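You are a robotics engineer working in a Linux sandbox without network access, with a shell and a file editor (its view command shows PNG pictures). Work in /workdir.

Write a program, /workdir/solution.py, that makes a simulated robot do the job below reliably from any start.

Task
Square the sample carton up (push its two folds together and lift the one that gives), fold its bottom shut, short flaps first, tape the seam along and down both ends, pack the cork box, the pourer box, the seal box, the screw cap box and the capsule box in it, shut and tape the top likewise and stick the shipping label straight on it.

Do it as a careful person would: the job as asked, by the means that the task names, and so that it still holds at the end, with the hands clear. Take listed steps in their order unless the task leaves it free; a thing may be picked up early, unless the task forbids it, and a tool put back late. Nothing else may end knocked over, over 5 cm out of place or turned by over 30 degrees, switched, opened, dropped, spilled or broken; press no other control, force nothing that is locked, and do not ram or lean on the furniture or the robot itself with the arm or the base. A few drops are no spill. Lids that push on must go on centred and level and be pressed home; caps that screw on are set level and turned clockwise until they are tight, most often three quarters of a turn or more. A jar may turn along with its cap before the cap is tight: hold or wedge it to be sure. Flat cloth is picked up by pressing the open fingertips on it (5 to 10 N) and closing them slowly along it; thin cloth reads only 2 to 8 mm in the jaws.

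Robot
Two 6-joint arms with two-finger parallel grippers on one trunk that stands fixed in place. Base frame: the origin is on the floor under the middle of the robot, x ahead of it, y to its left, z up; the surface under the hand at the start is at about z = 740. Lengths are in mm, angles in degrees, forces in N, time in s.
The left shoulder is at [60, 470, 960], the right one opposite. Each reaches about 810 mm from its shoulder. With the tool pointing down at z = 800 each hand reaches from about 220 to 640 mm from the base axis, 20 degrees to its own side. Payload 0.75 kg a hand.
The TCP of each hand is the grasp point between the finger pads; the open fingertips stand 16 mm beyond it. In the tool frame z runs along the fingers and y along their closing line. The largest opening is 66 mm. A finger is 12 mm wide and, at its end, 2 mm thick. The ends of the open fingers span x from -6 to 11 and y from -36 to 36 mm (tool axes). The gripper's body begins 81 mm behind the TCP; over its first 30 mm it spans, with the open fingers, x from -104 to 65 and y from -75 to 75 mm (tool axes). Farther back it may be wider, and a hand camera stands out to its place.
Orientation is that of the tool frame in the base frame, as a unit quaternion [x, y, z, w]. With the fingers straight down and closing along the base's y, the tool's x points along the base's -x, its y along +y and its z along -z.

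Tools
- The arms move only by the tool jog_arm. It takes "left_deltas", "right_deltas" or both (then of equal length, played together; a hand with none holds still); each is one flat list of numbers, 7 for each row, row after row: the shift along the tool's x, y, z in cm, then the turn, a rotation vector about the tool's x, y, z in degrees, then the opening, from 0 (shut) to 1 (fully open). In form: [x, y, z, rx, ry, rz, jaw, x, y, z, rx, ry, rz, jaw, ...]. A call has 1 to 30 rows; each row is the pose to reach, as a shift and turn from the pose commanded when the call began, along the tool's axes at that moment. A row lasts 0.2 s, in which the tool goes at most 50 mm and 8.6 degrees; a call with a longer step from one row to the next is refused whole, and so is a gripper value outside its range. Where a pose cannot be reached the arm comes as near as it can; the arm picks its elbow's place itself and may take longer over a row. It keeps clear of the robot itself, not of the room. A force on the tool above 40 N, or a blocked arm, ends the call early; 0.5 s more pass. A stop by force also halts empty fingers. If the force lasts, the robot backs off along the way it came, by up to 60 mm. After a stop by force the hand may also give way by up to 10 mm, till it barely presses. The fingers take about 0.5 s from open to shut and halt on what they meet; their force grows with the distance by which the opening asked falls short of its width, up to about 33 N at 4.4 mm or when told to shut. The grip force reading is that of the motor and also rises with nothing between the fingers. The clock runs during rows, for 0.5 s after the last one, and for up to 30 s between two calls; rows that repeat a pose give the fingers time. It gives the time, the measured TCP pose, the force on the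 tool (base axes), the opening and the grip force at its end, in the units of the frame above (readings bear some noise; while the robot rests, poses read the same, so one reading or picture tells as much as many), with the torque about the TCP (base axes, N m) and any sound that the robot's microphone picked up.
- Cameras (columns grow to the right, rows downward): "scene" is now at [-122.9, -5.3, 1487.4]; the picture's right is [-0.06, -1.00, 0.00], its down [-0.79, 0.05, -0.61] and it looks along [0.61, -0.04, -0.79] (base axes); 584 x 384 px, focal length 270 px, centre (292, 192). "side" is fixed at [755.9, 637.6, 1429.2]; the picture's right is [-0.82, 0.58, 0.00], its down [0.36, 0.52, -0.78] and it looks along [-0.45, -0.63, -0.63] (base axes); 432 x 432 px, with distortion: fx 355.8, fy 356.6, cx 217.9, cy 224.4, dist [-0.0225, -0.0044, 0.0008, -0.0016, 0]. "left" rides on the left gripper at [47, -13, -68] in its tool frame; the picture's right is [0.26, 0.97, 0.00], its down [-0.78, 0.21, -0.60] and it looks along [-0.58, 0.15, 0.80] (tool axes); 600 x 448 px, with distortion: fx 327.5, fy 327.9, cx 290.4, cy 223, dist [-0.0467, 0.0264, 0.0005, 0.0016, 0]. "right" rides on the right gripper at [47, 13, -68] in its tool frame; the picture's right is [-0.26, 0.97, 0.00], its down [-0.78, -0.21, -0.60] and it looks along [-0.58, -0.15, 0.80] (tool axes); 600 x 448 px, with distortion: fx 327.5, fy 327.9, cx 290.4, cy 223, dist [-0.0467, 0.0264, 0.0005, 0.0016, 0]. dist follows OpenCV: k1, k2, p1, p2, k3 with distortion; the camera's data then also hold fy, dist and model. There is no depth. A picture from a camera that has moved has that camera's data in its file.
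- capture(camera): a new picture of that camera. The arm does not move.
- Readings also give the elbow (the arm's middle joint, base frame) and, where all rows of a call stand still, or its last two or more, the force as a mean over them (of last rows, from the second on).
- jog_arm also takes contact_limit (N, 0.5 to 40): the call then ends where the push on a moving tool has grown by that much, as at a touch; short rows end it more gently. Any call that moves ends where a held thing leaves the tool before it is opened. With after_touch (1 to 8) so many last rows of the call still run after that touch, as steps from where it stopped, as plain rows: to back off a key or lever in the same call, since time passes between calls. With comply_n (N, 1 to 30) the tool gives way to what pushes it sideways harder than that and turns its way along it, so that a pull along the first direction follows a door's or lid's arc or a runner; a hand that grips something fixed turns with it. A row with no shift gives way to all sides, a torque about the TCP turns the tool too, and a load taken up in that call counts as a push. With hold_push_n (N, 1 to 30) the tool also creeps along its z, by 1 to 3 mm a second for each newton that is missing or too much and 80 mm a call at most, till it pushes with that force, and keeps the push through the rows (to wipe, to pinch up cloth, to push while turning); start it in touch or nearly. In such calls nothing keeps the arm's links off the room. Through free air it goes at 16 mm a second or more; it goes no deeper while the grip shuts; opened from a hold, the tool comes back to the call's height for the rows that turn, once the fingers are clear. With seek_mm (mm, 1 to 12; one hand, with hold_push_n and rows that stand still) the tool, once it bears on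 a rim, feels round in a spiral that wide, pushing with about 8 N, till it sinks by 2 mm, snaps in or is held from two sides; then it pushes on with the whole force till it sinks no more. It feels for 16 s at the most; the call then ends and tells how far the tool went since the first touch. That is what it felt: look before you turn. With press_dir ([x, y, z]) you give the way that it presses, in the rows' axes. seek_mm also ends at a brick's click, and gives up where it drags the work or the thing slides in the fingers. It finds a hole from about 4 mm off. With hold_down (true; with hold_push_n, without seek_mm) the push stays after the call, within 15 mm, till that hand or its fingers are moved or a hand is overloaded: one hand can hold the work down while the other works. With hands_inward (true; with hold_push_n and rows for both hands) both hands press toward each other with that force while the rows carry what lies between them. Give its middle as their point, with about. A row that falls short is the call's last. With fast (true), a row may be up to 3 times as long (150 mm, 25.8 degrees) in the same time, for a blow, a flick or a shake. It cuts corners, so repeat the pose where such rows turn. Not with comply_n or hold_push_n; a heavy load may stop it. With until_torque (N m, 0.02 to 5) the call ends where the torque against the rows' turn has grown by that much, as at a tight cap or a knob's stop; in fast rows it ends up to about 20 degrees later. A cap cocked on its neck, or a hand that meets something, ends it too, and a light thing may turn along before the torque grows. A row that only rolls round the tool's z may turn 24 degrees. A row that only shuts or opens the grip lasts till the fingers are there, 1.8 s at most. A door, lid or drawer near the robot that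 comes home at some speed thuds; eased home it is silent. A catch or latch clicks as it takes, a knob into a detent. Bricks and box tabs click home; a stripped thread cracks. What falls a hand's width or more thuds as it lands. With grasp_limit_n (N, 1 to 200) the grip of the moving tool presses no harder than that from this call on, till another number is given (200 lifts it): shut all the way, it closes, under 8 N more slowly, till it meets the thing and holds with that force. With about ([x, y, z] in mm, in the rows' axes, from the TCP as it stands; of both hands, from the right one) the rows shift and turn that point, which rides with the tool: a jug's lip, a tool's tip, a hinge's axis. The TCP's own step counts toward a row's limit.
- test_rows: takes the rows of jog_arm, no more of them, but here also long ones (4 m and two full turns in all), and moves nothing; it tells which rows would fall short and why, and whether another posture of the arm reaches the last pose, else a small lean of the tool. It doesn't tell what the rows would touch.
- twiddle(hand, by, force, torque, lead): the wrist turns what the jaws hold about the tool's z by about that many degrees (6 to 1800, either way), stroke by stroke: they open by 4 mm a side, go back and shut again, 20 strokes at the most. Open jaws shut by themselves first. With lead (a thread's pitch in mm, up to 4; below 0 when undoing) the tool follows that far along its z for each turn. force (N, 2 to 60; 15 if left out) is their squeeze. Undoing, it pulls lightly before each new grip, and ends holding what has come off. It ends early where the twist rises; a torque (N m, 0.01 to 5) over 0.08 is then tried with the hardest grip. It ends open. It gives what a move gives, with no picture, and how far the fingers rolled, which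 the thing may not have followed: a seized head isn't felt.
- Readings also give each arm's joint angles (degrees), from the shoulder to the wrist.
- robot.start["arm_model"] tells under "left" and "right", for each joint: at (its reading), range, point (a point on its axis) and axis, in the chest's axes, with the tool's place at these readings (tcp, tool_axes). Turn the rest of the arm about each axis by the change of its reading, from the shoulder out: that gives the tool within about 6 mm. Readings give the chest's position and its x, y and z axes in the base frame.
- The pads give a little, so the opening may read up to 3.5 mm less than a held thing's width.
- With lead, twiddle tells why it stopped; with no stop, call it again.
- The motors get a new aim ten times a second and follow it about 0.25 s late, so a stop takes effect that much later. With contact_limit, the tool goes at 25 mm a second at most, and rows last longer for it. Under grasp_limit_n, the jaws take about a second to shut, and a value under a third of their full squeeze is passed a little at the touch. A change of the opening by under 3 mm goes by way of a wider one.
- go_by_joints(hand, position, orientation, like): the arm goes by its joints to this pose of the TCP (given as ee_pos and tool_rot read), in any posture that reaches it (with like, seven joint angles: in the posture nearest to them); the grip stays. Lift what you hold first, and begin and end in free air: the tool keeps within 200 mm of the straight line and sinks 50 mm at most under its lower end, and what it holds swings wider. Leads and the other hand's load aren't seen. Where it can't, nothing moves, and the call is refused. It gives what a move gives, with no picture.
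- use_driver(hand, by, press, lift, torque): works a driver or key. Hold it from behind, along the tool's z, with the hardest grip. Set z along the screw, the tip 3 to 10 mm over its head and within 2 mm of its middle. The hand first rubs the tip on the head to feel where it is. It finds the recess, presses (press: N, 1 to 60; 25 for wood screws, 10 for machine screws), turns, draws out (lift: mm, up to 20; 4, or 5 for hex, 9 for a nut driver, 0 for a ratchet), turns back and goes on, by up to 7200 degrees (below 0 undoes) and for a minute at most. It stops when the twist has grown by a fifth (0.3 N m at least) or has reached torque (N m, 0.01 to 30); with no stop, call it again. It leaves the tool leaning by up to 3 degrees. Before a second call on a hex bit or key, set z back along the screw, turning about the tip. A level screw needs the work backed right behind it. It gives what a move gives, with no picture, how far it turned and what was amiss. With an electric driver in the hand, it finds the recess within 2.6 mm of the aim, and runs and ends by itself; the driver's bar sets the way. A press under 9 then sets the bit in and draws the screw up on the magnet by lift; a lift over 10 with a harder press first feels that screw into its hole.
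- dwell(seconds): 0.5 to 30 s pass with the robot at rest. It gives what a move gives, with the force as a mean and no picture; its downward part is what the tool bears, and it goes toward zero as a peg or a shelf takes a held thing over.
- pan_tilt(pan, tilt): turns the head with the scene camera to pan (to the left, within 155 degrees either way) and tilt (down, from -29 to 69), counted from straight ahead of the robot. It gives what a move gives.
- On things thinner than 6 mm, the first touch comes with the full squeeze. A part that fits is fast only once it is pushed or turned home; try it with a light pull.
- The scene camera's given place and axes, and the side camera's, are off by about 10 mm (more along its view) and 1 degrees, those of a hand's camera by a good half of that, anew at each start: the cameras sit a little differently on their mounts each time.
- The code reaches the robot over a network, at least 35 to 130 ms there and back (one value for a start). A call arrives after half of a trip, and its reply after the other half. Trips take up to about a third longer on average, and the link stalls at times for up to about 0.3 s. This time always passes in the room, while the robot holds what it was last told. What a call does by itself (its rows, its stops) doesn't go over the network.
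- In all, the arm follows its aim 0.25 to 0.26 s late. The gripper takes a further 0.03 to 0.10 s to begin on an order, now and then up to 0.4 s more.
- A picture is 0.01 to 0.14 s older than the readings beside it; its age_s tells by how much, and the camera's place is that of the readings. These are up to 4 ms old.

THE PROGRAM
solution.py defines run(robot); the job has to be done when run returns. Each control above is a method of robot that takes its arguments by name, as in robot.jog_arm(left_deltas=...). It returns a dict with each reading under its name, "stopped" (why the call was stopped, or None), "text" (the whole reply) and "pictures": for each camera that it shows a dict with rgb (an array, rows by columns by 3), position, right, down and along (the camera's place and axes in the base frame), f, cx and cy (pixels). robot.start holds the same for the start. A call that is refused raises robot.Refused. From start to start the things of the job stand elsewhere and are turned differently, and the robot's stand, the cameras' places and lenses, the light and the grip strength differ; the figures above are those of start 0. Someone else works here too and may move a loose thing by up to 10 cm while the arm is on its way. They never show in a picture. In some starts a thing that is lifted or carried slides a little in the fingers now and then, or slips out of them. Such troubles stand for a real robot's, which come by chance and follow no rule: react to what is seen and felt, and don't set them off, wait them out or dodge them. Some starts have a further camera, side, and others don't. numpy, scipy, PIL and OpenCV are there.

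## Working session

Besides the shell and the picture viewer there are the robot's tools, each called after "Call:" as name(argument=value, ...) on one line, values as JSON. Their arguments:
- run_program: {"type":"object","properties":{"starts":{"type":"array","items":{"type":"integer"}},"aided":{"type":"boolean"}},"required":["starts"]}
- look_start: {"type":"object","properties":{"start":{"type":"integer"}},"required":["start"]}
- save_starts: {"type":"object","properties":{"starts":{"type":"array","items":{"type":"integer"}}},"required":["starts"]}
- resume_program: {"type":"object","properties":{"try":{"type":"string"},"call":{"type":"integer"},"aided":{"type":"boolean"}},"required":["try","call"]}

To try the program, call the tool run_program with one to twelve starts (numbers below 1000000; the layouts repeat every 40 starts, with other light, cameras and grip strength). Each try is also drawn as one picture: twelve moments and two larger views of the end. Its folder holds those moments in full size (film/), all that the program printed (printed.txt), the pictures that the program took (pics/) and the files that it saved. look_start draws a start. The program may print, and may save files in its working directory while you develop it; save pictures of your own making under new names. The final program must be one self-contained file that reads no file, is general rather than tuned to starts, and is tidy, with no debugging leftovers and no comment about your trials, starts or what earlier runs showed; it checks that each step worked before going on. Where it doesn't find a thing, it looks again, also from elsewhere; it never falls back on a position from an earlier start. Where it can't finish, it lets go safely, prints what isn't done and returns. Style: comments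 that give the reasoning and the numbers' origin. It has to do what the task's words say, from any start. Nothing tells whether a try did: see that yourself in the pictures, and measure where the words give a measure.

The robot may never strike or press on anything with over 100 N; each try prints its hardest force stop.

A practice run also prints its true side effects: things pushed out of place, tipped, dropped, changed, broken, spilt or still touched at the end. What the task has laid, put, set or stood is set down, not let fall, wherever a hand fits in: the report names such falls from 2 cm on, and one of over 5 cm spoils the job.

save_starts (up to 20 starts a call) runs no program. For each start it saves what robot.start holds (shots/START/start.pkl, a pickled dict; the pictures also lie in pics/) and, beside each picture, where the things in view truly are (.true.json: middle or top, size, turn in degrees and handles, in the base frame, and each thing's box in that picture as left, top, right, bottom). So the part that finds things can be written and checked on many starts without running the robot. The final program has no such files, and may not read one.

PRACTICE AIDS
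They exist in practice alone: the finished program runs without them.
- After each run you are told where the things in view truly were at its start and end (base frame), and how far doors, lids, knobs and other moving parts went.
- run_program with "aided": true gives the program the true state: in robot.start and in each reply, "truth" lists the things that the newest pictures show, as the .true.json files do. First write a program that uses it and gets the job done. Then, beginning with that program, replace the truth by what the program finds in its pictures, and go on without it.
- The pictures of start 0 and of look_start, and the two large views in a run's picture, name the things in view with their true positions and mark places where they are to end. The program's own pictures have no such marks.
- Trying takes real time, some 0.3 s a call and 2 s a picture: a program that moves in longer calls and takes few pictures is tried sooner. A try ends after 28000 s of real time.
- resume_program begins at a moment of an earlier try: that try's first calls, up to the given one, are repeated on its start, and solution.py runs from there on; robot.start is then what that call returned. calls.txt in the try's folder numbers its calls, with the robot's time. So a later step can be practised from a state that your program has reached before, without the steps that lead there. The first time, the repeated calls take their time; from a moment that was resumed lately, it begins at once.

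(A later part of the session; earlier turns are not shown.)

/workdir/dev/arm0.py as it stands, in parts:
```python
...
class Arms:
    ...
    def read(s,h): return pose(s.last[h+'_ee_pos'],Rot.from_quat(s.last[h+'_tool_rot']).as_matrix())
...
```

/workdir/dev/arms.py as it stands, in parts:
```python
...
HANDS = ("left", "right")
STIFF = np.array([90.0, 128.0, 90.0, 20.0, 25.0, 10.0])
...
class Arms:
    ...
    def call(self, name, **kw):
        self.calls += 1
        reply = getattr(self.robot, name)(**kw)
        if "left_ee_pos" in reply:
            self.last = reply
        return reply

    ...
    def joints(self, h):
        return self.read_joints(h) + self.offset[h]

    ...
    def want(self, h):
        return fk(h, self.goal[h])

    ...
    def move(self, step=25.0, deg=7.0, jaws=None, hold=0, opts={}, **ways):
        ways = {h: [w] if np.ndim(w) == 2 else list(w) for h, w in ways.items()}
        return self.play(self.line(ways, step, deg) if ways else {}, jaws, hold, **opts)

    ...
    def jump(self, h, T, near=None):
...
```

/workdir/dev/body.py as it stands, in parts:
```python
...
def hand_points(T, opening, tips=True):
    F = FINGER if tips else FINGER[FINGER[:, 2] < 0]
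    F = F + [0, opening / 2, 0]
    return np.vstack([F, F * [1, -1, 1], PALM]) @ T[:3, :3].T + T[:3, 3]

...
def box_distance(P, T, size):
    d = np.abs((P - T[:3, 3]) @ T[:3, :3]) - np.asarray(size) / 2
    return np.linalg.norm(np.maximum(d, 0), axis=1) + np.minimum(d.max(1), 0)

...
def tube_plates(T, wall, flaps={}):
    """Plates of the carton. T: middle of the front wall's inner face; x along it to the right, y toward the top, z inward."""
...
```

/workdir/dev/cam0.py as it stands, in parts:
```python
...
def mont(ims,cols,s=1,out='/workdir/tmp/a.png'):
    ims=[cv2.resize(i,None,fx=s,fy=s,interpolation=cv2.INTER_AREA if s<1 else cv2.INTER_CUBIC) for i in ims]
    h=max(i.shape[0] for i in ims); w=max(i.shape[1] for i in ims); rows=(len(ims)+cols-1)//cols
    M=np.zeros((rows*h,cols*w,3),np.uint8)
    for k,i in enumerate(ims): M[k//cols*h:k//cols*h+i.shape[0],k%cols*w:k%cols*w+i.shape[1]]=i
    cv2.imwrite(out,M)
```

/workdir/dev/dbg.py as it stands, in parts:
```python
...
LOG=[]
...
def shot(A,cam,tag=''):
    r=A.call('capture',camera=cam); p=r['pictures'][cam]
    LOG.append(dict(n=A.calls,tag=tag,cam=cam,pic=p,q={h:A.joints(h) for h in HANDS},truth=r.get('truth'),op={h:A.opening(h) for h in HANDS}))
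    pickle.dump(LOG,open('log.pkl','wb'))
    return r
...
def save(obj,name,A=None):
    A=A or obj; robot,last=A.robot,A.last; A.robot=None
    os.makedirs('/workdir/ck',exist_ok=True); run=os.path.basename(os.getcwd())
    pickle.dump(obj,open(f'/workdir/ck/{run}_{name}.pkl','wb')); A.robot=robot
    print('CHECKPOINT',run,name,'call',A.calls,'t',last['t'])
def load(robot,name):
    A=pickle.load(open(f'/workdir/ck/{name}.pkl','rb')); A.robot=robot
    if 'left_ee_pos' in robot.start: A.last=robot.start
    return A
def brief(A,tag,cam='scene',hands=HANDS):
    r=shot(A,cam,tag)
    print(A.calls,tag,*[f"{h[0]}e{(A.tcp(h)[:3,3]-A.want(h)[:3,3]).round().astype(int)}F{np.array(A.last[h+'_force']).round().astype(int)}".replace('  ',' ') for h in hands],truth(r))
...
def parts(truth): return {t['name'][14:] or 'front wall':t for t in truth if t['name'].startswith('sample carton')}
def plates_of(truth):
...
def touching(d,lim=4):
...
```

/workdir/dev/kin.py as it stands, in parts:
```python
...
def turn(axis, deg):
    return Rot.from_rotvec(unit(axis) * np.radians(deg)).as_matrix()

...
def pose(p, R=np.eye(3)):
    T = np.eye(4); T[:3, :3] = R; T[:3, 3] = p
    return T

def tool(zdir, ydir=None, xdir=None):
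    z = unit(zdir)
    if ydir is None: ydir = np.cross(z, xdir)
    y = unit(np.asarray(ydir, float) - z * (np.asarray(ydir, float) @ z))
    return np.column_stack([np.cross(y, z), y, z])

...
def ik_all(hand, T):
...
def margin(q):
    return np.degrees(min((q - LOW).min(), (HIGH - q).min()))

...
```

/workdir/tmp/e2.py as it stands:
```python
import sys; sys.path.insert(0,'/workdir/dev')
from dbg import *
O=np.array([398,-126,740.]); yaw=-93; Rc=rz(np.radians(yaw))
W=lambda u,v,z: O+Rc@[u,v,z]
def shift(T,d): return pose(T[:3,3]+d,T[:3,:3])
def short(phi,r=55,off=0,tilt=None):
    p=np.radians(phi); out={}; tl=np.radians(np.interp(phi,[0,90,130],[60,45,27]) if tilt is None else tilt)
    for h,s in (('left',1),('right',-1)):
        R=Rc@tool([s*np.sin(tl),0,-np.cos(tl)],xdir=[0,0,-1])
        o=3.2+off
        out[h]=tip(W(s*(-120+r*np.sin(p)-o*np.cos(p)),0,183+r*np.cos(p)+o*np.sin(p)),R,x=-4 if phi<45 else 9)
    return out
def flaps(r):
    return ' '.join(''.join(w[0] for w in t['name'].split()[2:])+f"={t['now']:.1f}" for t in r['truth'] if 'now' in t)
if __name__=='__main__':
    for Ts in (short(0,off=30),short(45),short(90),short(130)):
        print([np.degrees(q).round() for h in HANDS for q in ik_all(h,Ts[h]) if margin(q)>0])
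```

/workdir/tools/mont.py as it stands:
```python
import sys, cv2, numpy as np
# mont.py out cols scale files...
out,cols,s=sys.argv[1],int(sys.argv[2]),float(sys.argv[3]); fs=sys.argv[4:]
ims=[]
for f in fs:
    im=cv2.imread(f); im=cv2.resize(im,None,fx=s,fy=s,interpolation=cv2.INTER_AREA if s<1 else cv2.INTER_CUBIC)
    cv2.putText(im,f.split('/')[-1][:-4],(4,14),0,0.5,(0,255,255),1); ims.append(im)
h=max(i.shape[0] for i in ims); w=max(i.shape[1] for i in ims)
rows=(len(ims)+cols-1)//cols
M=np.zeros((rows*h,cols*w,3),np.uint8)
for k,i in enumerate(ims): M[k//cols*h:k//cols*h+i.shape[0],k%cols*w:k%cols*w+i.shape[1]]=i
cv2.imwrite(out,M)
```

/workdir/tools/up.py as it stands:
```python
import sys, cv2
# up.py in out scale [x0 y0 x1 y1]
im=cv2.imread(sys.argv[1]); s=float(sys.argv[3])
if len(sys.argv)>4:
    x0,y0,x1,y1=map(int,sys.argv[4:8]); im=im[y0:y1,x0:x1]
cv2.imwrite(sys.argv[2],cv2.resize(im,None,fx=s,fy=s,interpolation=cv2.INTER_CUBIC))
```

View /workdir/tmp/a.png

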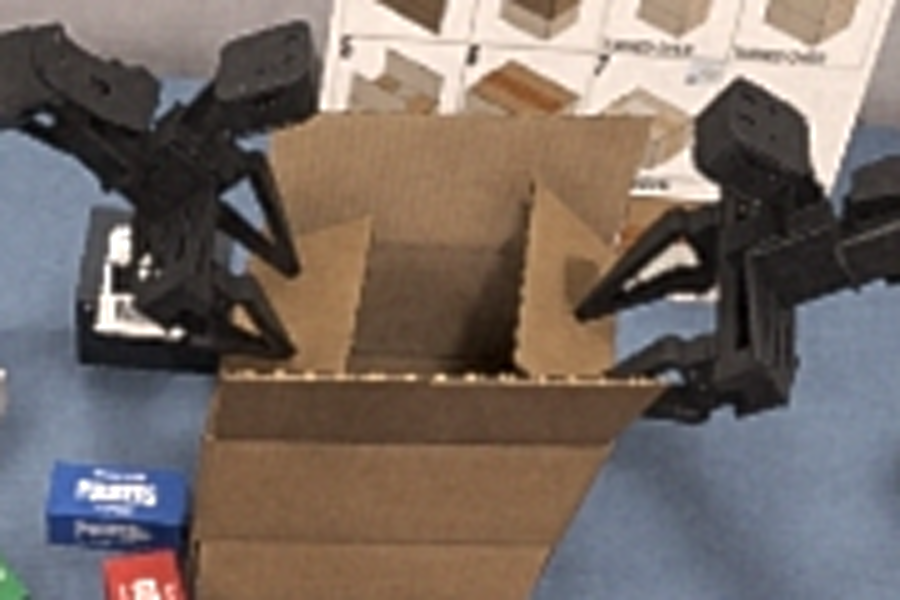

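```bash
cd /workdir
cat > tmp/e3.py <<'E'
import sys; sys.path.insert(0,'/workdir/dev')
from dbg import *
def shift(T,d): return pose(T[:3,3]+d,T[:3,:3])
class Stand:
    def __init__(s,c,yaw,rim=183): s.F=pose([c[0],c[1],740+rim],rz(np.radians(yaw)))
    def hand(s,h,pitch,roll):
        # roll 0: closing axis across the seam, dummy camera up; roll>0: near finger goes down
        k=1 if h=='left' else -1; p=np.radians(pitch)
        R=tool([k*np.cos(p),0,-np.sin(p)],xdir=[-k*np.sin(p),0,-np.cos(p)])
        R=turn(R[:,2],k*roll)@R
        return R
    def at(s,h,R,p,finger,x=2.5):
        # finger: +1 near, -1 far (at roll 0)
        k=1 if h=='left' else -1
        return s.F@pose(np.array(p,float)-R@[x,k*finger*33,16],R)
    def cradle(s,h,pitch,ov,v=50,low=33):
        k=1 if h=='left' else -1
        return s.at(h,s.hand(h,pitch,90),[-k*(123.5-ov),-k*v,-low],1)
    def comb(s,pitch,roll,v,r=52,z=0):
        return s.at('left',s.hand('left',pitch,roll),[-122+r,v,z],-1,x=2.5+6*np.cos(np.radians(roll)))
    def plates(s,fl,th=90):
        return tube_plates(s.F@pose([0,-85,-47],rx(np.radians(-90))),th,fl)
if __name__=='__main__':
    S=Stand((398,-126),-93); Fi=np.linalg.inv(S.F)
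    def rep(tag,h,T,fl):
        pl=S.plates(fl); P=hand_points(T,66,False); d={k:box_distance(P,*b).min() for k,b in pl.items()}; k=sorted(d,key=d.get)[:2]
        print(tag,[(Fi@T@[2.5,y,16,1])[:3].round() for y in (33,-33)],[(a,round(d[a])) for a in k],[np.degrees(q).round() for q in ik_all(h,T) if margin(q)>0 and abs(q[3])<1.8])
    for p,f in ((5,10),(30,55),(60,92)):
        for h in HANDS: rep(f'{h} {p}',h,S.cradle(h,p,0),{'left bottom':f,'right bottom':f})
    for p,ro,v,a in ((52,90,-55,0),(45,65,-58,0),(40,35,-58,0),(35,0,-58,0),(35,-28,-52,0),(35,-28,0,45),(35,-28,30,62),(35,0,40,90)):
        rep(f'comb {p} {ro} {v}','left',S.comb(p,ro,v),{'left bottom':93,'right bottom':93,'front bottom':a})
E
python3 tmp/e3.py
```

```text
left 5 [array([-124.,  -50.,  -33.]), array([-129.,  -50.,  -99.])] [('left', 20), ('left top', 27)] [array([-40.,  43., 108.,  59., -69.,  65.])]
right 5 [array([129.,  50., -99.]), array([124.,  50., -33.])] [('right', 20), ('right top', 27)] [array([  0.,  41., 114.,  91.,  84., 115.]), array([  0.,  41., 114., -89., -84., -65.])]
left 30 [array([-123.,  -50.,  -33.]), array([-156.,  -50.,  -90.])] [('left', 13), ('left bottom', 21)] [array([ -41.,   30.,  108.,  -95.,   43., -141.]), array([-41.,  30., 108.,  85., -43.,  39.])]
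right 30 [array([156.,  50., -90.]), array([124.,  50., -33.])] [('right', 13), ('right bottom', 21)] [array([  2.,  26., 116.,  74.,  64., 133.])]
left 60 [array([-124.,  -50.,  -33.]), array([-181.,  -50.,  -66.])] [('left', 2), ('left bottom', 6)] [array([-48.,  26.,  93., -31.,  44., 154.])]
right 60 [array([181.,  50., -66.]), array([124.,  50., -33.])] [('right', 2), ('right bottom', 6)] [array([ 12.,  15., 110.,  37.,  52., 173.])]
comb 52 90 -55 [array([-18., -55.,  41.]), array([-70., -55.,  -0.])] [('front bottom', 3), ('left bottom', 8)] [array([-55.,  33.,  69., -30.,  50., 142.])]
comb 45 65 -58 [array([-27., -32.,  43.]), array([-69., -60.,   1.])] [('front bottom', -1), ('left bottom', 3)] [array([-53.,  32.,  75., -41.,  44., 128.])]
comb 40 35 -58 [array([-43.,  -7.,  32.]), array([-67., -61.,   3.])] [('front bottom', -1), ('left bottom', 3)] [array([-50.,  32.,  79., -52.,  42., 109.])]
comb 35 0 -58 [array([-67.,   8.,   5.]), array([-67., -58.,   5.])] [('front bottom', 0), ('left bottom', 5)] [array([-47.,  32.,  83., -65.,  40.,  89.])]
comb 35 -28 -52 [array([-85.,   9., -22.]), array([-67., -50.,   4.])] [('left bottom', -1), ('left', -1)] [array([-46.,  33.,  85., -68.,  40.,  65.])]
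comb 35 -28 0 [array([-85.,  61., -22.]), array([-67.,   2.,   4.])] [('left bottom', -1), ('left', -1)] [array([-42.,  40.,  72., -62.,  46.,  60.])]
comb 35 -28 30 [array([-85.,  91., -22.]), array([-67.,  32.,   4.])] [('back', -1), ('left', 2)] [array([-40.,  45.,  62., -59.,  50.,  56.])]
comb 35 0 40 [array([-67., 106.,   5.]), array([-67.,  40.,   5.])] [('back bottom', 5), ('left bottom', 5)] [array([-40.,  48.,  55., -55.,  53.,  78.])]
```

```bash
cd /workdir; sed -i 's/R@\[x,k\*finger\*33,16\]/R@[x,-k*finger*33,16]/; s/R=turn(R\[:,2\],k\*roll)@R/R=turn(R[:,2],k*roll)@R/' tmp/e3.py; python3 tmp/e3.py
```

```text
left 5 [array([-118.,  -50.,   33.]), array([-124.,  -50.,  -33.])] [('left bottom', 21), ('left', 21)] [array([-40.,  33., 109.,  62., -64.,  57.])]
right 5 [array([124.,  50., -33.]), array([118.,  50.,  33.])] [('right bottom', 21), ('right', 21)] [array([  1.,  30., 116.,  91.,  84., 124.]), array([  1.,  30., 116., -89., -84., -56.])]
left 30 [array([-90., -50.,  24.]), array([-123.,  -50.,  -33.])] [('front bottom', 13), ('left', 18)] [array([ -45.,   26.,  101.,  -85.,   40., -158.]), array([-45.,  26., 101.,  95., -40.,  22.])]
right 30 [array([124.,  50., -33.]), array([91., 50., 24.])] [('back bottom', 16), ('right', 18)] [array([  7.,  18., 114.,  73.,  63., 145.])]
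left 60 [array([-66., -50.,   0.]), array([-123.,  -50.,  -33.])] [('front bottom', 7), ('left', 11)] [array([-53.,  31.,  77., -25.,  51., 142.])]
right 60 [array([124.,  50., -33.]), array([66., 50.,  0.])] [('back bottom', 4), ('right', 11)] []
comb 52 90 -55 [array([-70., -55.,  -0.]), array([-122.,  -55.,  -41.])] [('front bottom', 3), ('left', 12)] [array([-51.,  28.,  86., -38.,  42., 155.])]
comb 45 65 -58 [array([-69., -60.,   1.]), array([-112.,  -88.,  -42.])] [('front bottom', 0), ('left', 5)] [array([-52.,  26.,  94., -53.,  36., 144.])]
comb 40 35 -58 [array([-67., -61.,   3.]), array([ -92., -115.,  -26.])] [('left bottom', 7), ('front bottom', 8)] [array([-53.,  25.,  97., -64.,  33., 123.])]
comb 35 0 -58 [array([-67., -58.,   5.]), array([ -67., -124.,    5.])] [('front bottom', 4), ('left bottom', 5)] [array([-53.,  24.,  97., -72.,  33.,  95.])]
comb 35 -28 -52 [array([-67., -50.,   4.]), array([ -50., -108.,   29.])] [('front bottom', 0), ('left bottom', 1)] [array([-53.,  26.,  92., -68.,  35.,  61.])]
comb 35 -28 0 [array([-67.,   2.,   4.]), array([-50., -56.,  29.])] [('front bottom', 1), ('left bottom', 1)] [array([-48.,  32.,  81., -63.,  41.,  57.])]
comb 35 -28 30 [array([-67.,  32.,   4.]), array([-50., -26.,  29.])] [('front bottom', -1), ('left bottom', 1)] [array([-46.,  36.,  74., -60.,  44.,  55.])]
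comb 35 0 40 [array([-67.,  40.,   5.]), array([-67., -26.,   5.])] [('front bottom', 0), ('back bottom', 5)] [array([-45.,  36.,  76., -62.,  44.,  86.])]
```

```bash
cd /workdir; python3 - <<'E'
s=open('tmp/e3.py').read()
s=s.replace("return s.at(h,s.hand(h,pitch,90),[-k*(123.5-ov),-k*v,-low],1)","return s.at(h,s.hand(h,pitch,90*k),[-k*(123.5-ov),-k*v,-low],k)")
s=s.replace("((52,90,-55,0),(45,65,-58,0),(40,35,-58,0),(35,0,-58,0),(35,-28,-52,0),(35,-28,0,45),(35,-28,30,62),(35,0,40,90))","((40,90,-50,0),(34,65,-50,0),(34,35,-50,0),(34,0,-50,0),(36,-28,-48,0),(36,-28,0,15),(36,-28,50,68),(36,0,45,90))")
open('tmp/e3.py','w').write(s)
E
python3 tmp/e3.py | cut -c1-190
cat > solution.py <<'E'
import sys; sys.path[:0]=['/workdir/dev','/workdir/tmp']
from e3 import *
def run(robot):
    A=load(robot,'017_start8_end'); A.calls=65; S=Stand((398,-126),-93)
    A.move(left=shift(A.want('left'),[0,30,150]),right=shift(A.want('right'),[0,-30,150]))
    A.jump('left',shift(S.cradle('left',20,-60),[0,0,80]),np.radians([-45,26,101,-85,40,-158]) if 0 else np.radians([-45,26,101,95,-40,22]))
    A.jump('right',shift(S.cradle('right',20,-60),[0,0,80]),np.radians([7,18,114,73,63,-35]))
    def go(L,tag,cam='scene',**k): s=A.move(**{h:[S.cradle(h,*l) for l in L] for h in HANDS},**k); brief(A,tag,cam); print('   ',touching(LOG[-1],2))
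    go([(0,-40),(0,-10)],'pre')
    go([(0,0),(15,2),(30,2),(42,2)],42,step=8,deg=4)
    go([(53,2)],53,step=8,deg=3)
    go([(53,12)],'sq',step=2)
    go([(62,12),(62,7)],62,step=4,deg=3)
    save(A,'short')
E
```

```text
left 5 [array([-118.,  -50.,   33.]), array([-124.,  -50.,  -33.])] [('left bottom', 21), ('left', 21)] [array([-40.,  33., 109.,  62., -64.,  57.])]
right 5 [array([118.,  50.,  33.]), array([124.,  50., -33.])] [('right bottom', 21), ('right', 21)] [array([  1.,  30., 115.,  90.,  84., -55.]), array([  1.,  30., 115., -90., -84., 125.])
left 30 [array([-90., -50.,  24.]), array([-123.,  -50.,  -33.])] [('front bottom', 13), ('left', 18)] [array([ -45.,   26.,  101.,  -85.,   40., -158.]), array([-45.,  26., 101.,  95., -40.
right 30 [array([90., 50., 24.]), array([123.,  50., -33.])] [('back bottom', 13), ('right', 18)] [array([  7.,  19., 113.,  72.,  63., -34.])]
left 60 [array([-66., -50.,   0.]), array([-123.,  -50.,  -33.])] [('front bottom', 7), ('left', 11)] [array([-53.,  31.,  77., -25.,  51., 142.])]
right 60 [array([66., 50.,  0.]), array([123.,  50., -33.])] [('back bottom', 7), ('right', 11)] [array([ 20.,  16., 102.,  34.,  55.,   5.])]
comb 40 90 -50 [array([-70., -50.,   0.]), array([-112.,  -50.,  -51.])] [('left', 5), ('front bottom', 8)] []
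comb 34 65 -50 [array([-69., -52.,   1.]), array([-103.,  -80.,  -49.])] [('left', 0), ('front', 4)] [array([-49.,  28.,  99., -80.,  36., 171.]), array([-49.,  28.,  99., 100., -36.,  -9.])
comb 34 35 -50 [array([-68., -53.,   3.]), array([ -89., -107.,  -28.])] [('left bottom', 5), ('front', 10)] [array([-51.,  26.,  99., -79.,  34., 138.]), array([-51.,  26.,  99., 101., -34.
comb 34 0 -50 [array([-67., -50.,   5.]), array([ -67., -116.,    5.])] [('left bottom', 5), ('front bottom', 6)] [array([-52.,  25.,  96., -74.,  34.,  97.])]
comb 36 -28 -48 [array([-67., -46.,   4.]), array([ -49., -104.,   29.])] [('front bottom', 1), ('left bottom', 2)] [array([-53.,  26.,  90., -65.,  36.,  58.])]
comb 36 -28 0 [array([-67.,   2.,   4.]), array([-49., -56.,  29.])] [('front bottom', -1), ('left bottom', 2)] [array([-48.,  32.,  80., -60.,  41.,  55.])]
comb 36 -28 50 [array([-67.,  52.,   4.]), array([-49.,  -6.,  29.])] [('front bottom', 0), ('back bottom', 1)] [array([-44.,  39.,  67., -56.,  47.,  51.])]
comb 36 0 45 [array([-66.,  45.,   5.]), array([-66., -21.,   5.])] [('front bottom', 1), ('back bottom', 3)] [array([-45.,  37.,  74., -59.,  45.,  84.])]
```

```bash
cd /workdir; cat >> solution.py <<'E'
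    def comb(L,tag,**k): s=A.move(left=[S.comb(*l) for l in L],**k); brief(A,tag,'scene'); print('   ',touching(LOG[-1],2))
    comb([(56,90,-50,38),(52,65,-50,36),(46,40,-50,38),(40,15,-50,45),(36,-10,-50,50),(36,-28,-48,52)],'rolled',step=8,deg=5)
    comb([(36,-28,0),(36,-28,30),(36,-10,42),(36,0,42)],'combed',step=12,deg=5)
    save(A,'combed')
    A.move(left=shift(A.want('left'),[-20,30,110]),right=shift(A.want('right'),[0,-70,60]),step=12); brief(A,'free')
    A.call('dwell',seconds=15); brief(A,'15s','side')
    save(A,'end')
E
sed -i "s/np.radians(\[-45,26,101,-85,40,-158\]) if 0 else //" solution.py
```

```text
(no output)
```

Call:
resume_program(try="017_start8", call=65, aided=true)

```text
start 8: the program ran to its end; ended at 133 s after 22 calls; force stops 0; side effects: none; picture: runs/019_start8/film.png
truly, at the start (base frame, mm): sample carton middle [445.0, -165.0, 742.0], turned -90.0 degrees; cork box middle [326.0, 32.0, 759.0], turned -162.0 degrees; sample carton inside top [400.0, -165.0, 828.0], turned -90.0 degrees; pourer box middle [420.0, 50.0, 760.0], turned -93.0 degrees; seal box middle [342.0, 160.0, 757.0], turned -141.0 degrees; screw cap box middle [372.0, 253.0, 758.0], turned -11.0 degrees; capsule box middle [498.0, 204.0, 760.0], turned -21.0 degrees; shipping label middle [605.0, 60.0, 815.0], turned -90.0 degrees; sample carton left bottom flap middle [355.0, -130.0, 749.0], turned to 0.0 degrees (shut 90.0, open 0.0); sample carton front bottom flap middle [351.0, -165.0, 742.0], turned to 0.0 degrees (shut 90.0, open 0.0); sample carton left wall middle [445.0, -130.0, 749.0], turned to 2.0 degrees (shut 90.0, open 0.0); sample carton left top flap middle [535.0, -130.0, 749.0], turned to 0.0 degrees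 (shut 90.0, open 0.0); sample carton back bottom flap middle [351.0, -335.0, 752.0], turned to 0.0 degrees (shut 90.0, open 0.0); sample carton front top flap middle [539.0, -165.0, 742.0], turned to 0.0 degrees (shut 90.0, open 0.0); sample carton back wall middle [445.0, -335.0, 752.0], turned to 178.0 degrees (shut 90.0, open 0.0); sample carton right bottom flap middle [355.0, -370.0, 745.0], turned to -0.0 degrees (shut 90.0, open 0.0)
truly, at the end (base frame, mm): sample carton middle [340.0, -94.0, 876.0], turned -120.0 degrees; cork box middle [326.0, 33.0, 759.0], turned -163.0 degrees; pourer box middle [417.0, 75.0, 760.0], turned -91.0 degrees; seal box middle [342.0, 160.0, 757.0], turned -141.0 degrees; screw cap box middle [372.0, 253.0, 758.0], turned -11.0 degrees; capsule box middle [498.0, 204.0, 760.0], turned -21.0 degrees; shipping label middle [605.0, 60.0, 815.0], turned -90.0 degrees; sample carton right bottom flap middle [363.0, -226.0, 966.0], turned to 1.4 degrees (shut 90.0, open 0.0); sample carton front bottom flap middle [340.0, -94.0, 970.0], turned to -1.1 degrees (shut 90.0, open 0.0); sample carton left bottom flap middle [483.0, -16.0, 966.0], turned to 1.2 degrees (shut 90.0, open 0.0); sample carton right wall middle [363.0, -227.0, 876.0], turned to 102.0 degrees (shut 90.0, open 0.0); sample carton back bottom flap middle [506.0, -148.0, 970.0], turned to -1.2 degrees (shut 90.0, open 0.0); sample carton back wall middle [506.0, -147.0, 876.0], turned to 78.0 degrees (shut 90.0, open 0.0); sample carton left wall middle [483.0, -15.0, 876.0], turned to 102.0 degrees (shut 90.0, open 0.0); sample carton right top flap middle [363.0, -227.0, 787.0], turned to -0.0 degrees (shut 90.0, open 0.0); sample carton back top flap middle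 [506.0, -147.0, 783.0], turned to -0.1 degrees (shut 90.0, open 0.0)
truly, parts that move: sample carton left bottom flap turns from 90 (shut) to 0 (open) degrees: 0 at the start, 0 to 4.9 on the way, 1.2 at the end; sample carton front bottom flap turns from 90 (shut) to 0 (open) degrees: 0 at the start, -5.2 to 0.9 on the way, -1.1 at the end; sample carton left wall turns from 90 (shut) to 0 (open) degrees: 2 at the start, 2 to 135 on the way, 102 at the end; sample carton left top flap turns from 90 (shut) to 0 (open) degrees: 0 at the start, -1.3 to 0.1 on the way, -1.2 at the end; sample carton back bottom flap turns from 90 (shut) to 0 (open) degrees: 0 at the start, -2.1 to 0 on the way, -1.2 at the end; sample carton front top flap turns from 90 (shut) to 0 (open) degrees: 0 at the start, 0 to 0 on the way, 0 at the end; sample carton back wall turns from 90 (shut) to 0 (open) degrees: 178 at the start, 45 to 178 on the way, 78 at the end; sample carton right bottom flap turns from 90 (shut) to 0 (open) degrees: -0 at the start, -0 to 9.1 on the way, 1.4 at the end
70 pre le[-1 1 0]F[-6 5 4] re[-1 0 1]F[-6 0 3] C [313.0, -118.0, 876.0] yaw -93.0 tilt 90 rbf=-0 rw=87 lbf=1 lw=87 rtf=-0 ltf=0 bw=93 bbf=0
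    (fit 0.6) 
72 42 le[-1 1 0]F[-7 8 0] re[ 2 -4 0]F[ 2 -2 -4] C [321.0, -178.0, 876.0] yaw -97.0 tilt 90 lbf=3 lw=133 rbf=3 rw=133 bbf=-1 bw=47 fbf=-1 ltf=0 rtf=-0
    (fit 0.7) l:left bottom -1 @[11 37 10]; r:right bottom 2 @[ 9 35 16]
74 53 le[-2 1 -1]F[-8 10 0] re[ 6 -9 3]F[ 2 -2 -4] C [324.0, -180.0, 876.0] yaw -99.0 tilt 90 lbf=2 lw=135 rbf=2 rw=135 bw=45 bbf=-1 fbf=-1 ltf=0 rtf=-0
    (fit 0.6) l:left bottom -1 @[ 17  48 -15]; r:right bottom 1 @[11 37 10]
76 sq le[0 4 0]F[-11 17  2] re[ 13 -19  3]F[ -4 -10  4] C [332.0, -189.0, 876.0] yaw -96.0 tilt 90 lbf=3 lw=135 rbf=3 rw=135 bw=45 bbf=-1 fbf=-1 ltf=0 rtf=-0
    (fit 0.7) l:left bottom -1 @[ 17  47 -15]; r:right bottom 1 @[11 37 10]
78 62 le[-2 -1 7]F[ 3 -3 4] re[ 16 -20  7]F[13 -2 1] C [334.0, -194.0, 876.0] yaw -94.0 tilt 90 lbf=5 lw=135 rbf=9 rw=135 bbf=-2 bw=45 fbf=-5 ltf=-1 rtf=-0
    (fit 0.8) l:left bottom -1 @[11 33 10]; r:right bottom 0 @[12 40  3]
CHECKPOINT 019_start8 short call 78 t 103.5
81 rolled le[-6 1 -2]F[-11 14  2] re[ 10 -15  7]F[12 -3 4] C [328.0, -178.0, 876.0] yaw -100.0 tilt 90 rbf=7 rw=135 lbf=3 lw=135 fbf=-4 bbf=-2 rtf=-0 bw=45 ltf=-1
    (fit 0.7) l:left 1 @[ 3 35 16]; l:left bottom -1 @[-6 33 10]; r:right bottom 1 @[12 40  3]
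83 combed le[28 22 -3]F[13 0 -3] re[ 15 -28  7]F[ 6 -11  5] C [374.0, -117.0, 879.0] yaw -139.0 tilt 91 rbf=2 rw=135 fbf=-2 lbf=3 lw=135 bbf=-1 bw=45 rtf=-0
    (fit 0.9) l:left 0 @[ 2 33 16]; l:left bottom -0 @[-4 35 16]; r:right bottom 1 @[12 40  3]
CHECKPOINT 019_start8 combed call 83 t 114.8
85 free le[-1 1 0]F[ 0 0 -6] re[-1 1 -1]F[ 1 1 -5] C [340.0, -94.0, 876.0] yaw -120.0 tilt 90 rbf=1 fbf=-1 lbf=1 rw=102 bbf=-1 bw=78 lw=102 rtf=-0
87 15s le[-1 1 6]F[ 4 -3 -1] re[0 1 3]F[ 3 1 -2] C [340.0, -94.0, 876.0] yaw -120.0 tilt 90 rbf=1 fbf=-1 lbf=1 rw=102 bbf=-1 bw=78 lw=102 rtf=-0 btf=-0
CHECKPOINT 019_start8 end call 87 t 133.3
```

```bash
cd /workdir; cat > tools/crop.sh <<'E'
#!/bin/bash
# crop.sh cam n cols scale x0 y0 x1 y1: crops of the newest run's last n pictures of that camera
cd /workdir; R=$(ls -d runs/* | tail -1); rm -f tmp/c_*.png
for f in $(ls $R/pics/*_$1.png | tail -$2); do python3 tools/up.py $f tmp/c_$(basename $f) $4 $5 $6 $7 $8; done; python3 tools/mont.py tmp/a.png $3 1 tmp/c_*.png
E
chmod +x tools/crop.sh; tools/crop.sh scene 8 4 1.8 250 60 450 220
```

```text
(no output)
```

View /workdir/tmp/a.png

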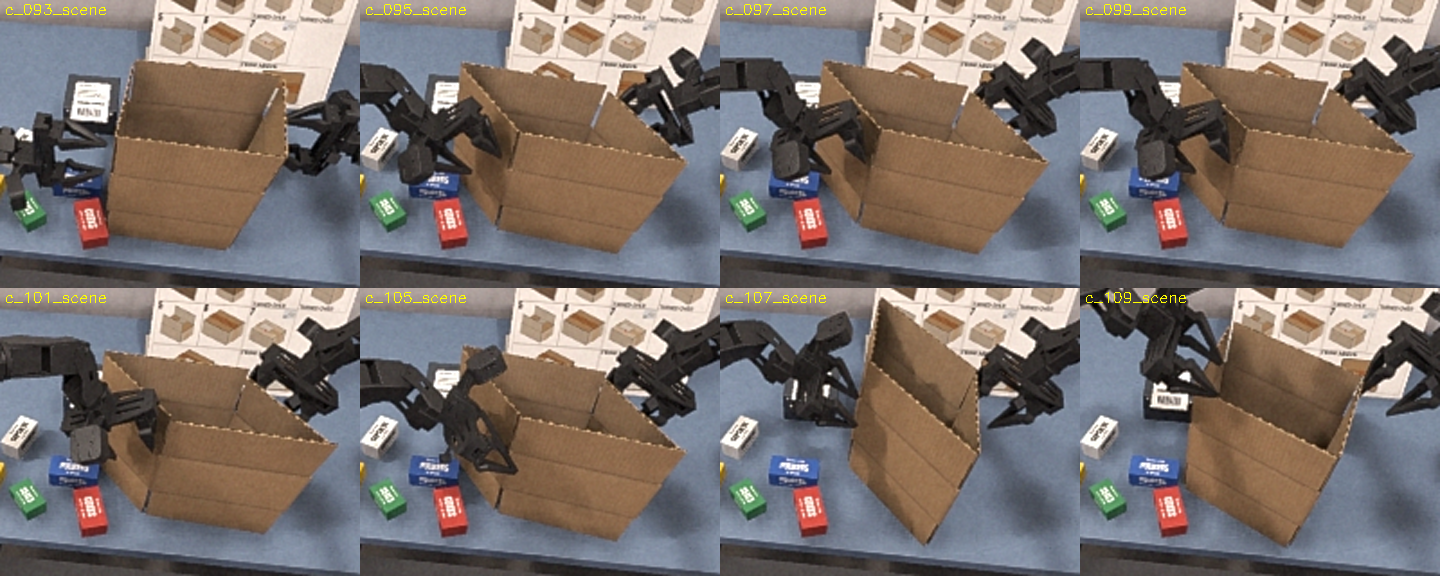

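```bash
cd /workdir; cat >> dev/dbg.py <<'E'
def push(A,h):
    """force on the tool from the joints' deflection (first three joints + wrist), N"""
    q=A.joints(h); tau=STIFF*(q-A.goal[h])*1e3; J=jac(h,q); P=J[:3]+np.cross(J[3:].T,16*fk(h,q)[:3,2]).T
    w=np.array([1,1,1,.5,.5,.1])
    return np.linalg.lstsq(P.T*w[:,None],tau*w,rcond=None)[0]
def state(A,tag,cam='scene',hands=HANDS,lim=1.5):
    r=shot(A,cam,tag); p=parts(r['truth']); F,th,pl,e=plates_of(r['truth']); c=(pl['left'][0][:3,3]+pl['right'][0][:3,3])/2
    fl=' '.join(''.join(w[0] for w in k.split()[:2])+f"={t['now']:.0f}" for k,t in sorted(p.items()) if k.endswith('flap') and abs(t['now'])>1.5)
    print(A.calls,tag,*[f"{h[0]}F{push(A,h).round().astype(int)}".replace('  ',' ') for h in hands],f"c{c.round().astype(int)} yaw {np.degrees(np.arctan2(F[1,0],F[0,0])):.0f} th {th:.1f}",fl,touching(LOG[-1],lim)[10:] if lim else '')
    return r
E
cat > solution.py <<'E'
import sys; sys.path[:0]=['/workdir/dev','/workdir/tmp']
from e2 import *
def run(robot):
    A=load(robot,'017_start8_end'); A.calls=65
    A.move(left=shift(A.want('left'),[0,30,120]),right=shift(A.want('right'),[0,-30,120]))
    T=short(0,72,off=40)
    for h in HANDS: A.jump(h,shift(T[h],[0,0,30]))
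    def go(L,tag,cam='scene',**k): s=A.move(left=[t['left'] for t in L],right=[t['right'] for t in L],**k); state(A,tag,cam); return s
    go([short(0,72,off=10)],'pre',step=10)
    for a in (10,20,35,50,65,80,90,100):
        if go([short(a,72)],a,step=6): break
    save(A,'end')
E
```

```text
(no output)
```

Call:
resume_program(try="017_start8", call=65, aided=true)

```text
start 8: the program ran to its end; ended at 108 s after 21 calls; force stops 0; side effects: sample carton left bottom is still touched; sample carton right bottom is still touched; picture: runs/020_start8/film.png
truly, at the start (base frame, mm): sample carton middle [445.0, -165.0, 742.0], turned -90.0 degrees; cork box middle [326.0, 32.0, 759.0], turned -162.0 degrees; sample carton inside top [400.0, -165.0, 828.0], turned -90.0 degrees; pourer box middle [420.0, 50.0, 760.0], turned -93.0 degrees; seal box middle [342.0, 160.0, 757.0], turned -141.0 degrees; screw cap box middle [372.0, 253.0, 758.0], turned -11.0 degrees; capsule box middle [498.0, 204.0, 760.0], turned -21.0 degrees; shipping label middle [605.0, 60.0, 815.0], turned -90.0 degrees; sample carton left bottom flap middle [355.0, -130.0, 749.0], turned to 0.0 degrees (shut 90.0, open 0.0); sample carton front bottom flap middle [351.0, -165.0, 742.0], turned to 0.0 degrees (shut 90.0, open 0.0); sample carton left wall middle [445.0, -130.0, 749.0], turned to 2.0 degrees (shut 90.0, open 0.0); sample carton left top flap middle [535.0, -130.0, 749.0], turned to 0.0 degrees (shut 90.0, open 0.0); sample carton back bottom flap middle [351.0, -335.0, 752.0], turned to 0.0 degrees (shut 90.0, open 0.0); sample carton front top flap middle [539.0, -165.0, 742.0], turned to 0.0 degrees (shut 90.0, open 0.0); sample carton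 back wall middle [445.0, -335.0, 752.0], turned to 178.0 degrees (shut 90.0, open 0.0); sample carton right bottom flap middle [355.0, -370.0, 745.0], turned to -0.0 degrees (shut 90.0, open 0.0)
truly, at the end (base frame, mm): sample carton middle [318.0, -111.0, 876.0], turned -94.0 degrees; cork box middle [325.0, 35.0, 759.0], turned -164.0 degrees; sample carton inside top [405.0, -118.0, 921.0], turned -94.0 degrees; pourer box middle [422.0, 68.0, 760.0], turned -90.0 degrees; seal box middle [342.0, 160.0, 757.0], turned -141.0 degrees; screw cap box middle [372.0, 253.0, 758.0], turned -11.0 degrees; capsule box middle [498.0, 204.0, 760.0], turned -21.0 degrees; shipping label middle [605.0, 60.0, 815.0], turned -90.0 degrees; sample carton right bottom flap middle [400.0, -200.0, 917.0], turned to 98.0 degrees (shut 90.0, open 0.0); sample carton left bottom flap middle [409.0, -43.0, 921.0], turned to 92.8 degrees (shut 90.0, open 0.0); sample carton right wall middle [395.0, -243.0, 876.0], turned to 87.7 degrees (shut 90.0, open 0.0); sample carton left wall middle [414.0, 0.0, 876.0], turned to 87.7 degrees (shut 90.0, open 0.0); sample carton front bottom flap middle [319.0, -111.0, 970.0], turned to 0.9 degrees (shut 90.0, open 0.0); sample carton back bottom flap middle [491.0, -131.0, 970.0], turned to 0.0 degrees (shut 90.0, open 0.0); sample carton back wall middle [491.0, -131.0, 876.0], turned to 92.3 degrees (shut 90.0, open 0.0); sample carton left top flap middle [414.0, 0.0, 787.0], turned to 0.0 degrees (shut 90.0, open 0.0)
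truly, parts that move: sample carton left bottom flap turns from 90 (shut) to 0 (open) degrees: 0 at the start, 0 to 92.8 on the way, 92.8 at the end; sample carton front bottom flap turns from 90 (shut) to 0 (open) degrees: 0 at the start, 0 to 0.9 on the way, 0.9 at the end; sample carton left wall turns from 90 (shut) to 0 (open) degrees: 2 at the start, 2 to 89.6 on the way, 87.7 at the end; sample carton left top flap turns from 90 (shut) to 0 (open) degrees: 0 at the start, 0 to 0 on the way, 0 at the end; sample carton back bottom flap turns from 90 (shut) to 0 (open) degrees: 0 at the start, 0 to 0 on the way, 0 at the end; sample carton front top flap turns from 90 (shut) to 0 (open) degrees: 0 at the start, 0 to 0 on the way, 0 at the end; sample carton back wall turns from 90 (shut) to 0 (open) degrees: 178 at the start, 90.4 to 178 on the way, 92.3 at the end; sample carton right bottom flap turns from 90 (shut) to 0 (open) degrees: -0 at the start, -0 to 98 on the way, 98 at the end
70 pre lF[-2 3 1] rF[0 0 0] c[ 399 -127  876] yaw -93 th 87.0  
72 10 lF[0 2 0] rF[ 0 -3 0] c[ 401 -125  876] yaw -93 th 88.7 lb=6 rb=7 l:left bottom -1 @[-4 35 16]
74 20 lF[-2 7 1] rF[ 0 -4 0] c[ 404 -125  876] yaw -93 th 88.6 lb=14 rb=16 l:left bottom -2 @[-4 33 16]
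76 35 lF[0 5 1] rF[-1 -6 2] c[ 404 -125  876] yaw -93 th 89.1 lb=28 rb=31 l:left bottom -2 @[  9 -33  16]
78 50 lF[-2 10 2] rF[-1 -8 1] c[ 408 -119  876] yaw -94 th 89.6 lb=46 rb=42 l:left bottom -1 @[  2 -33  16]
80 65 lF[0 5 1] rF[ 0 -6 1] c[ 408 -119  876] yaw -94 th 89.6 lb=62 rb=60 l:left bottom -1 @[ 9 33 16]
82 80 lF[-2 7 2] rF[-1 -5 2] c[ 406 -119  876] yaw -95 th 89.6 lb=75 rb=77 l:left bottom -2 @[ 9 33 16]
84 90 lF[-2 7 3] rF[ 0 -3 2] c[ 406 -119  876] yaw -94 th 89.5 lb=83 rb=88 l:left bottom -1 @[ 9 35 16]; r:right bottom 1 @[ 9 35 16]
86 100 lF[-1 3 2] rF[-2 -2 3] c[ 405 -121  876] yaw -94 th 87.7 lb=93 rb=98 l:left bottom -1 @[ 9 35 16]; r:right bottom 1 @[ 9 35 16]
CHECKPOINT 020_start8 end call 86 t 107.6
```

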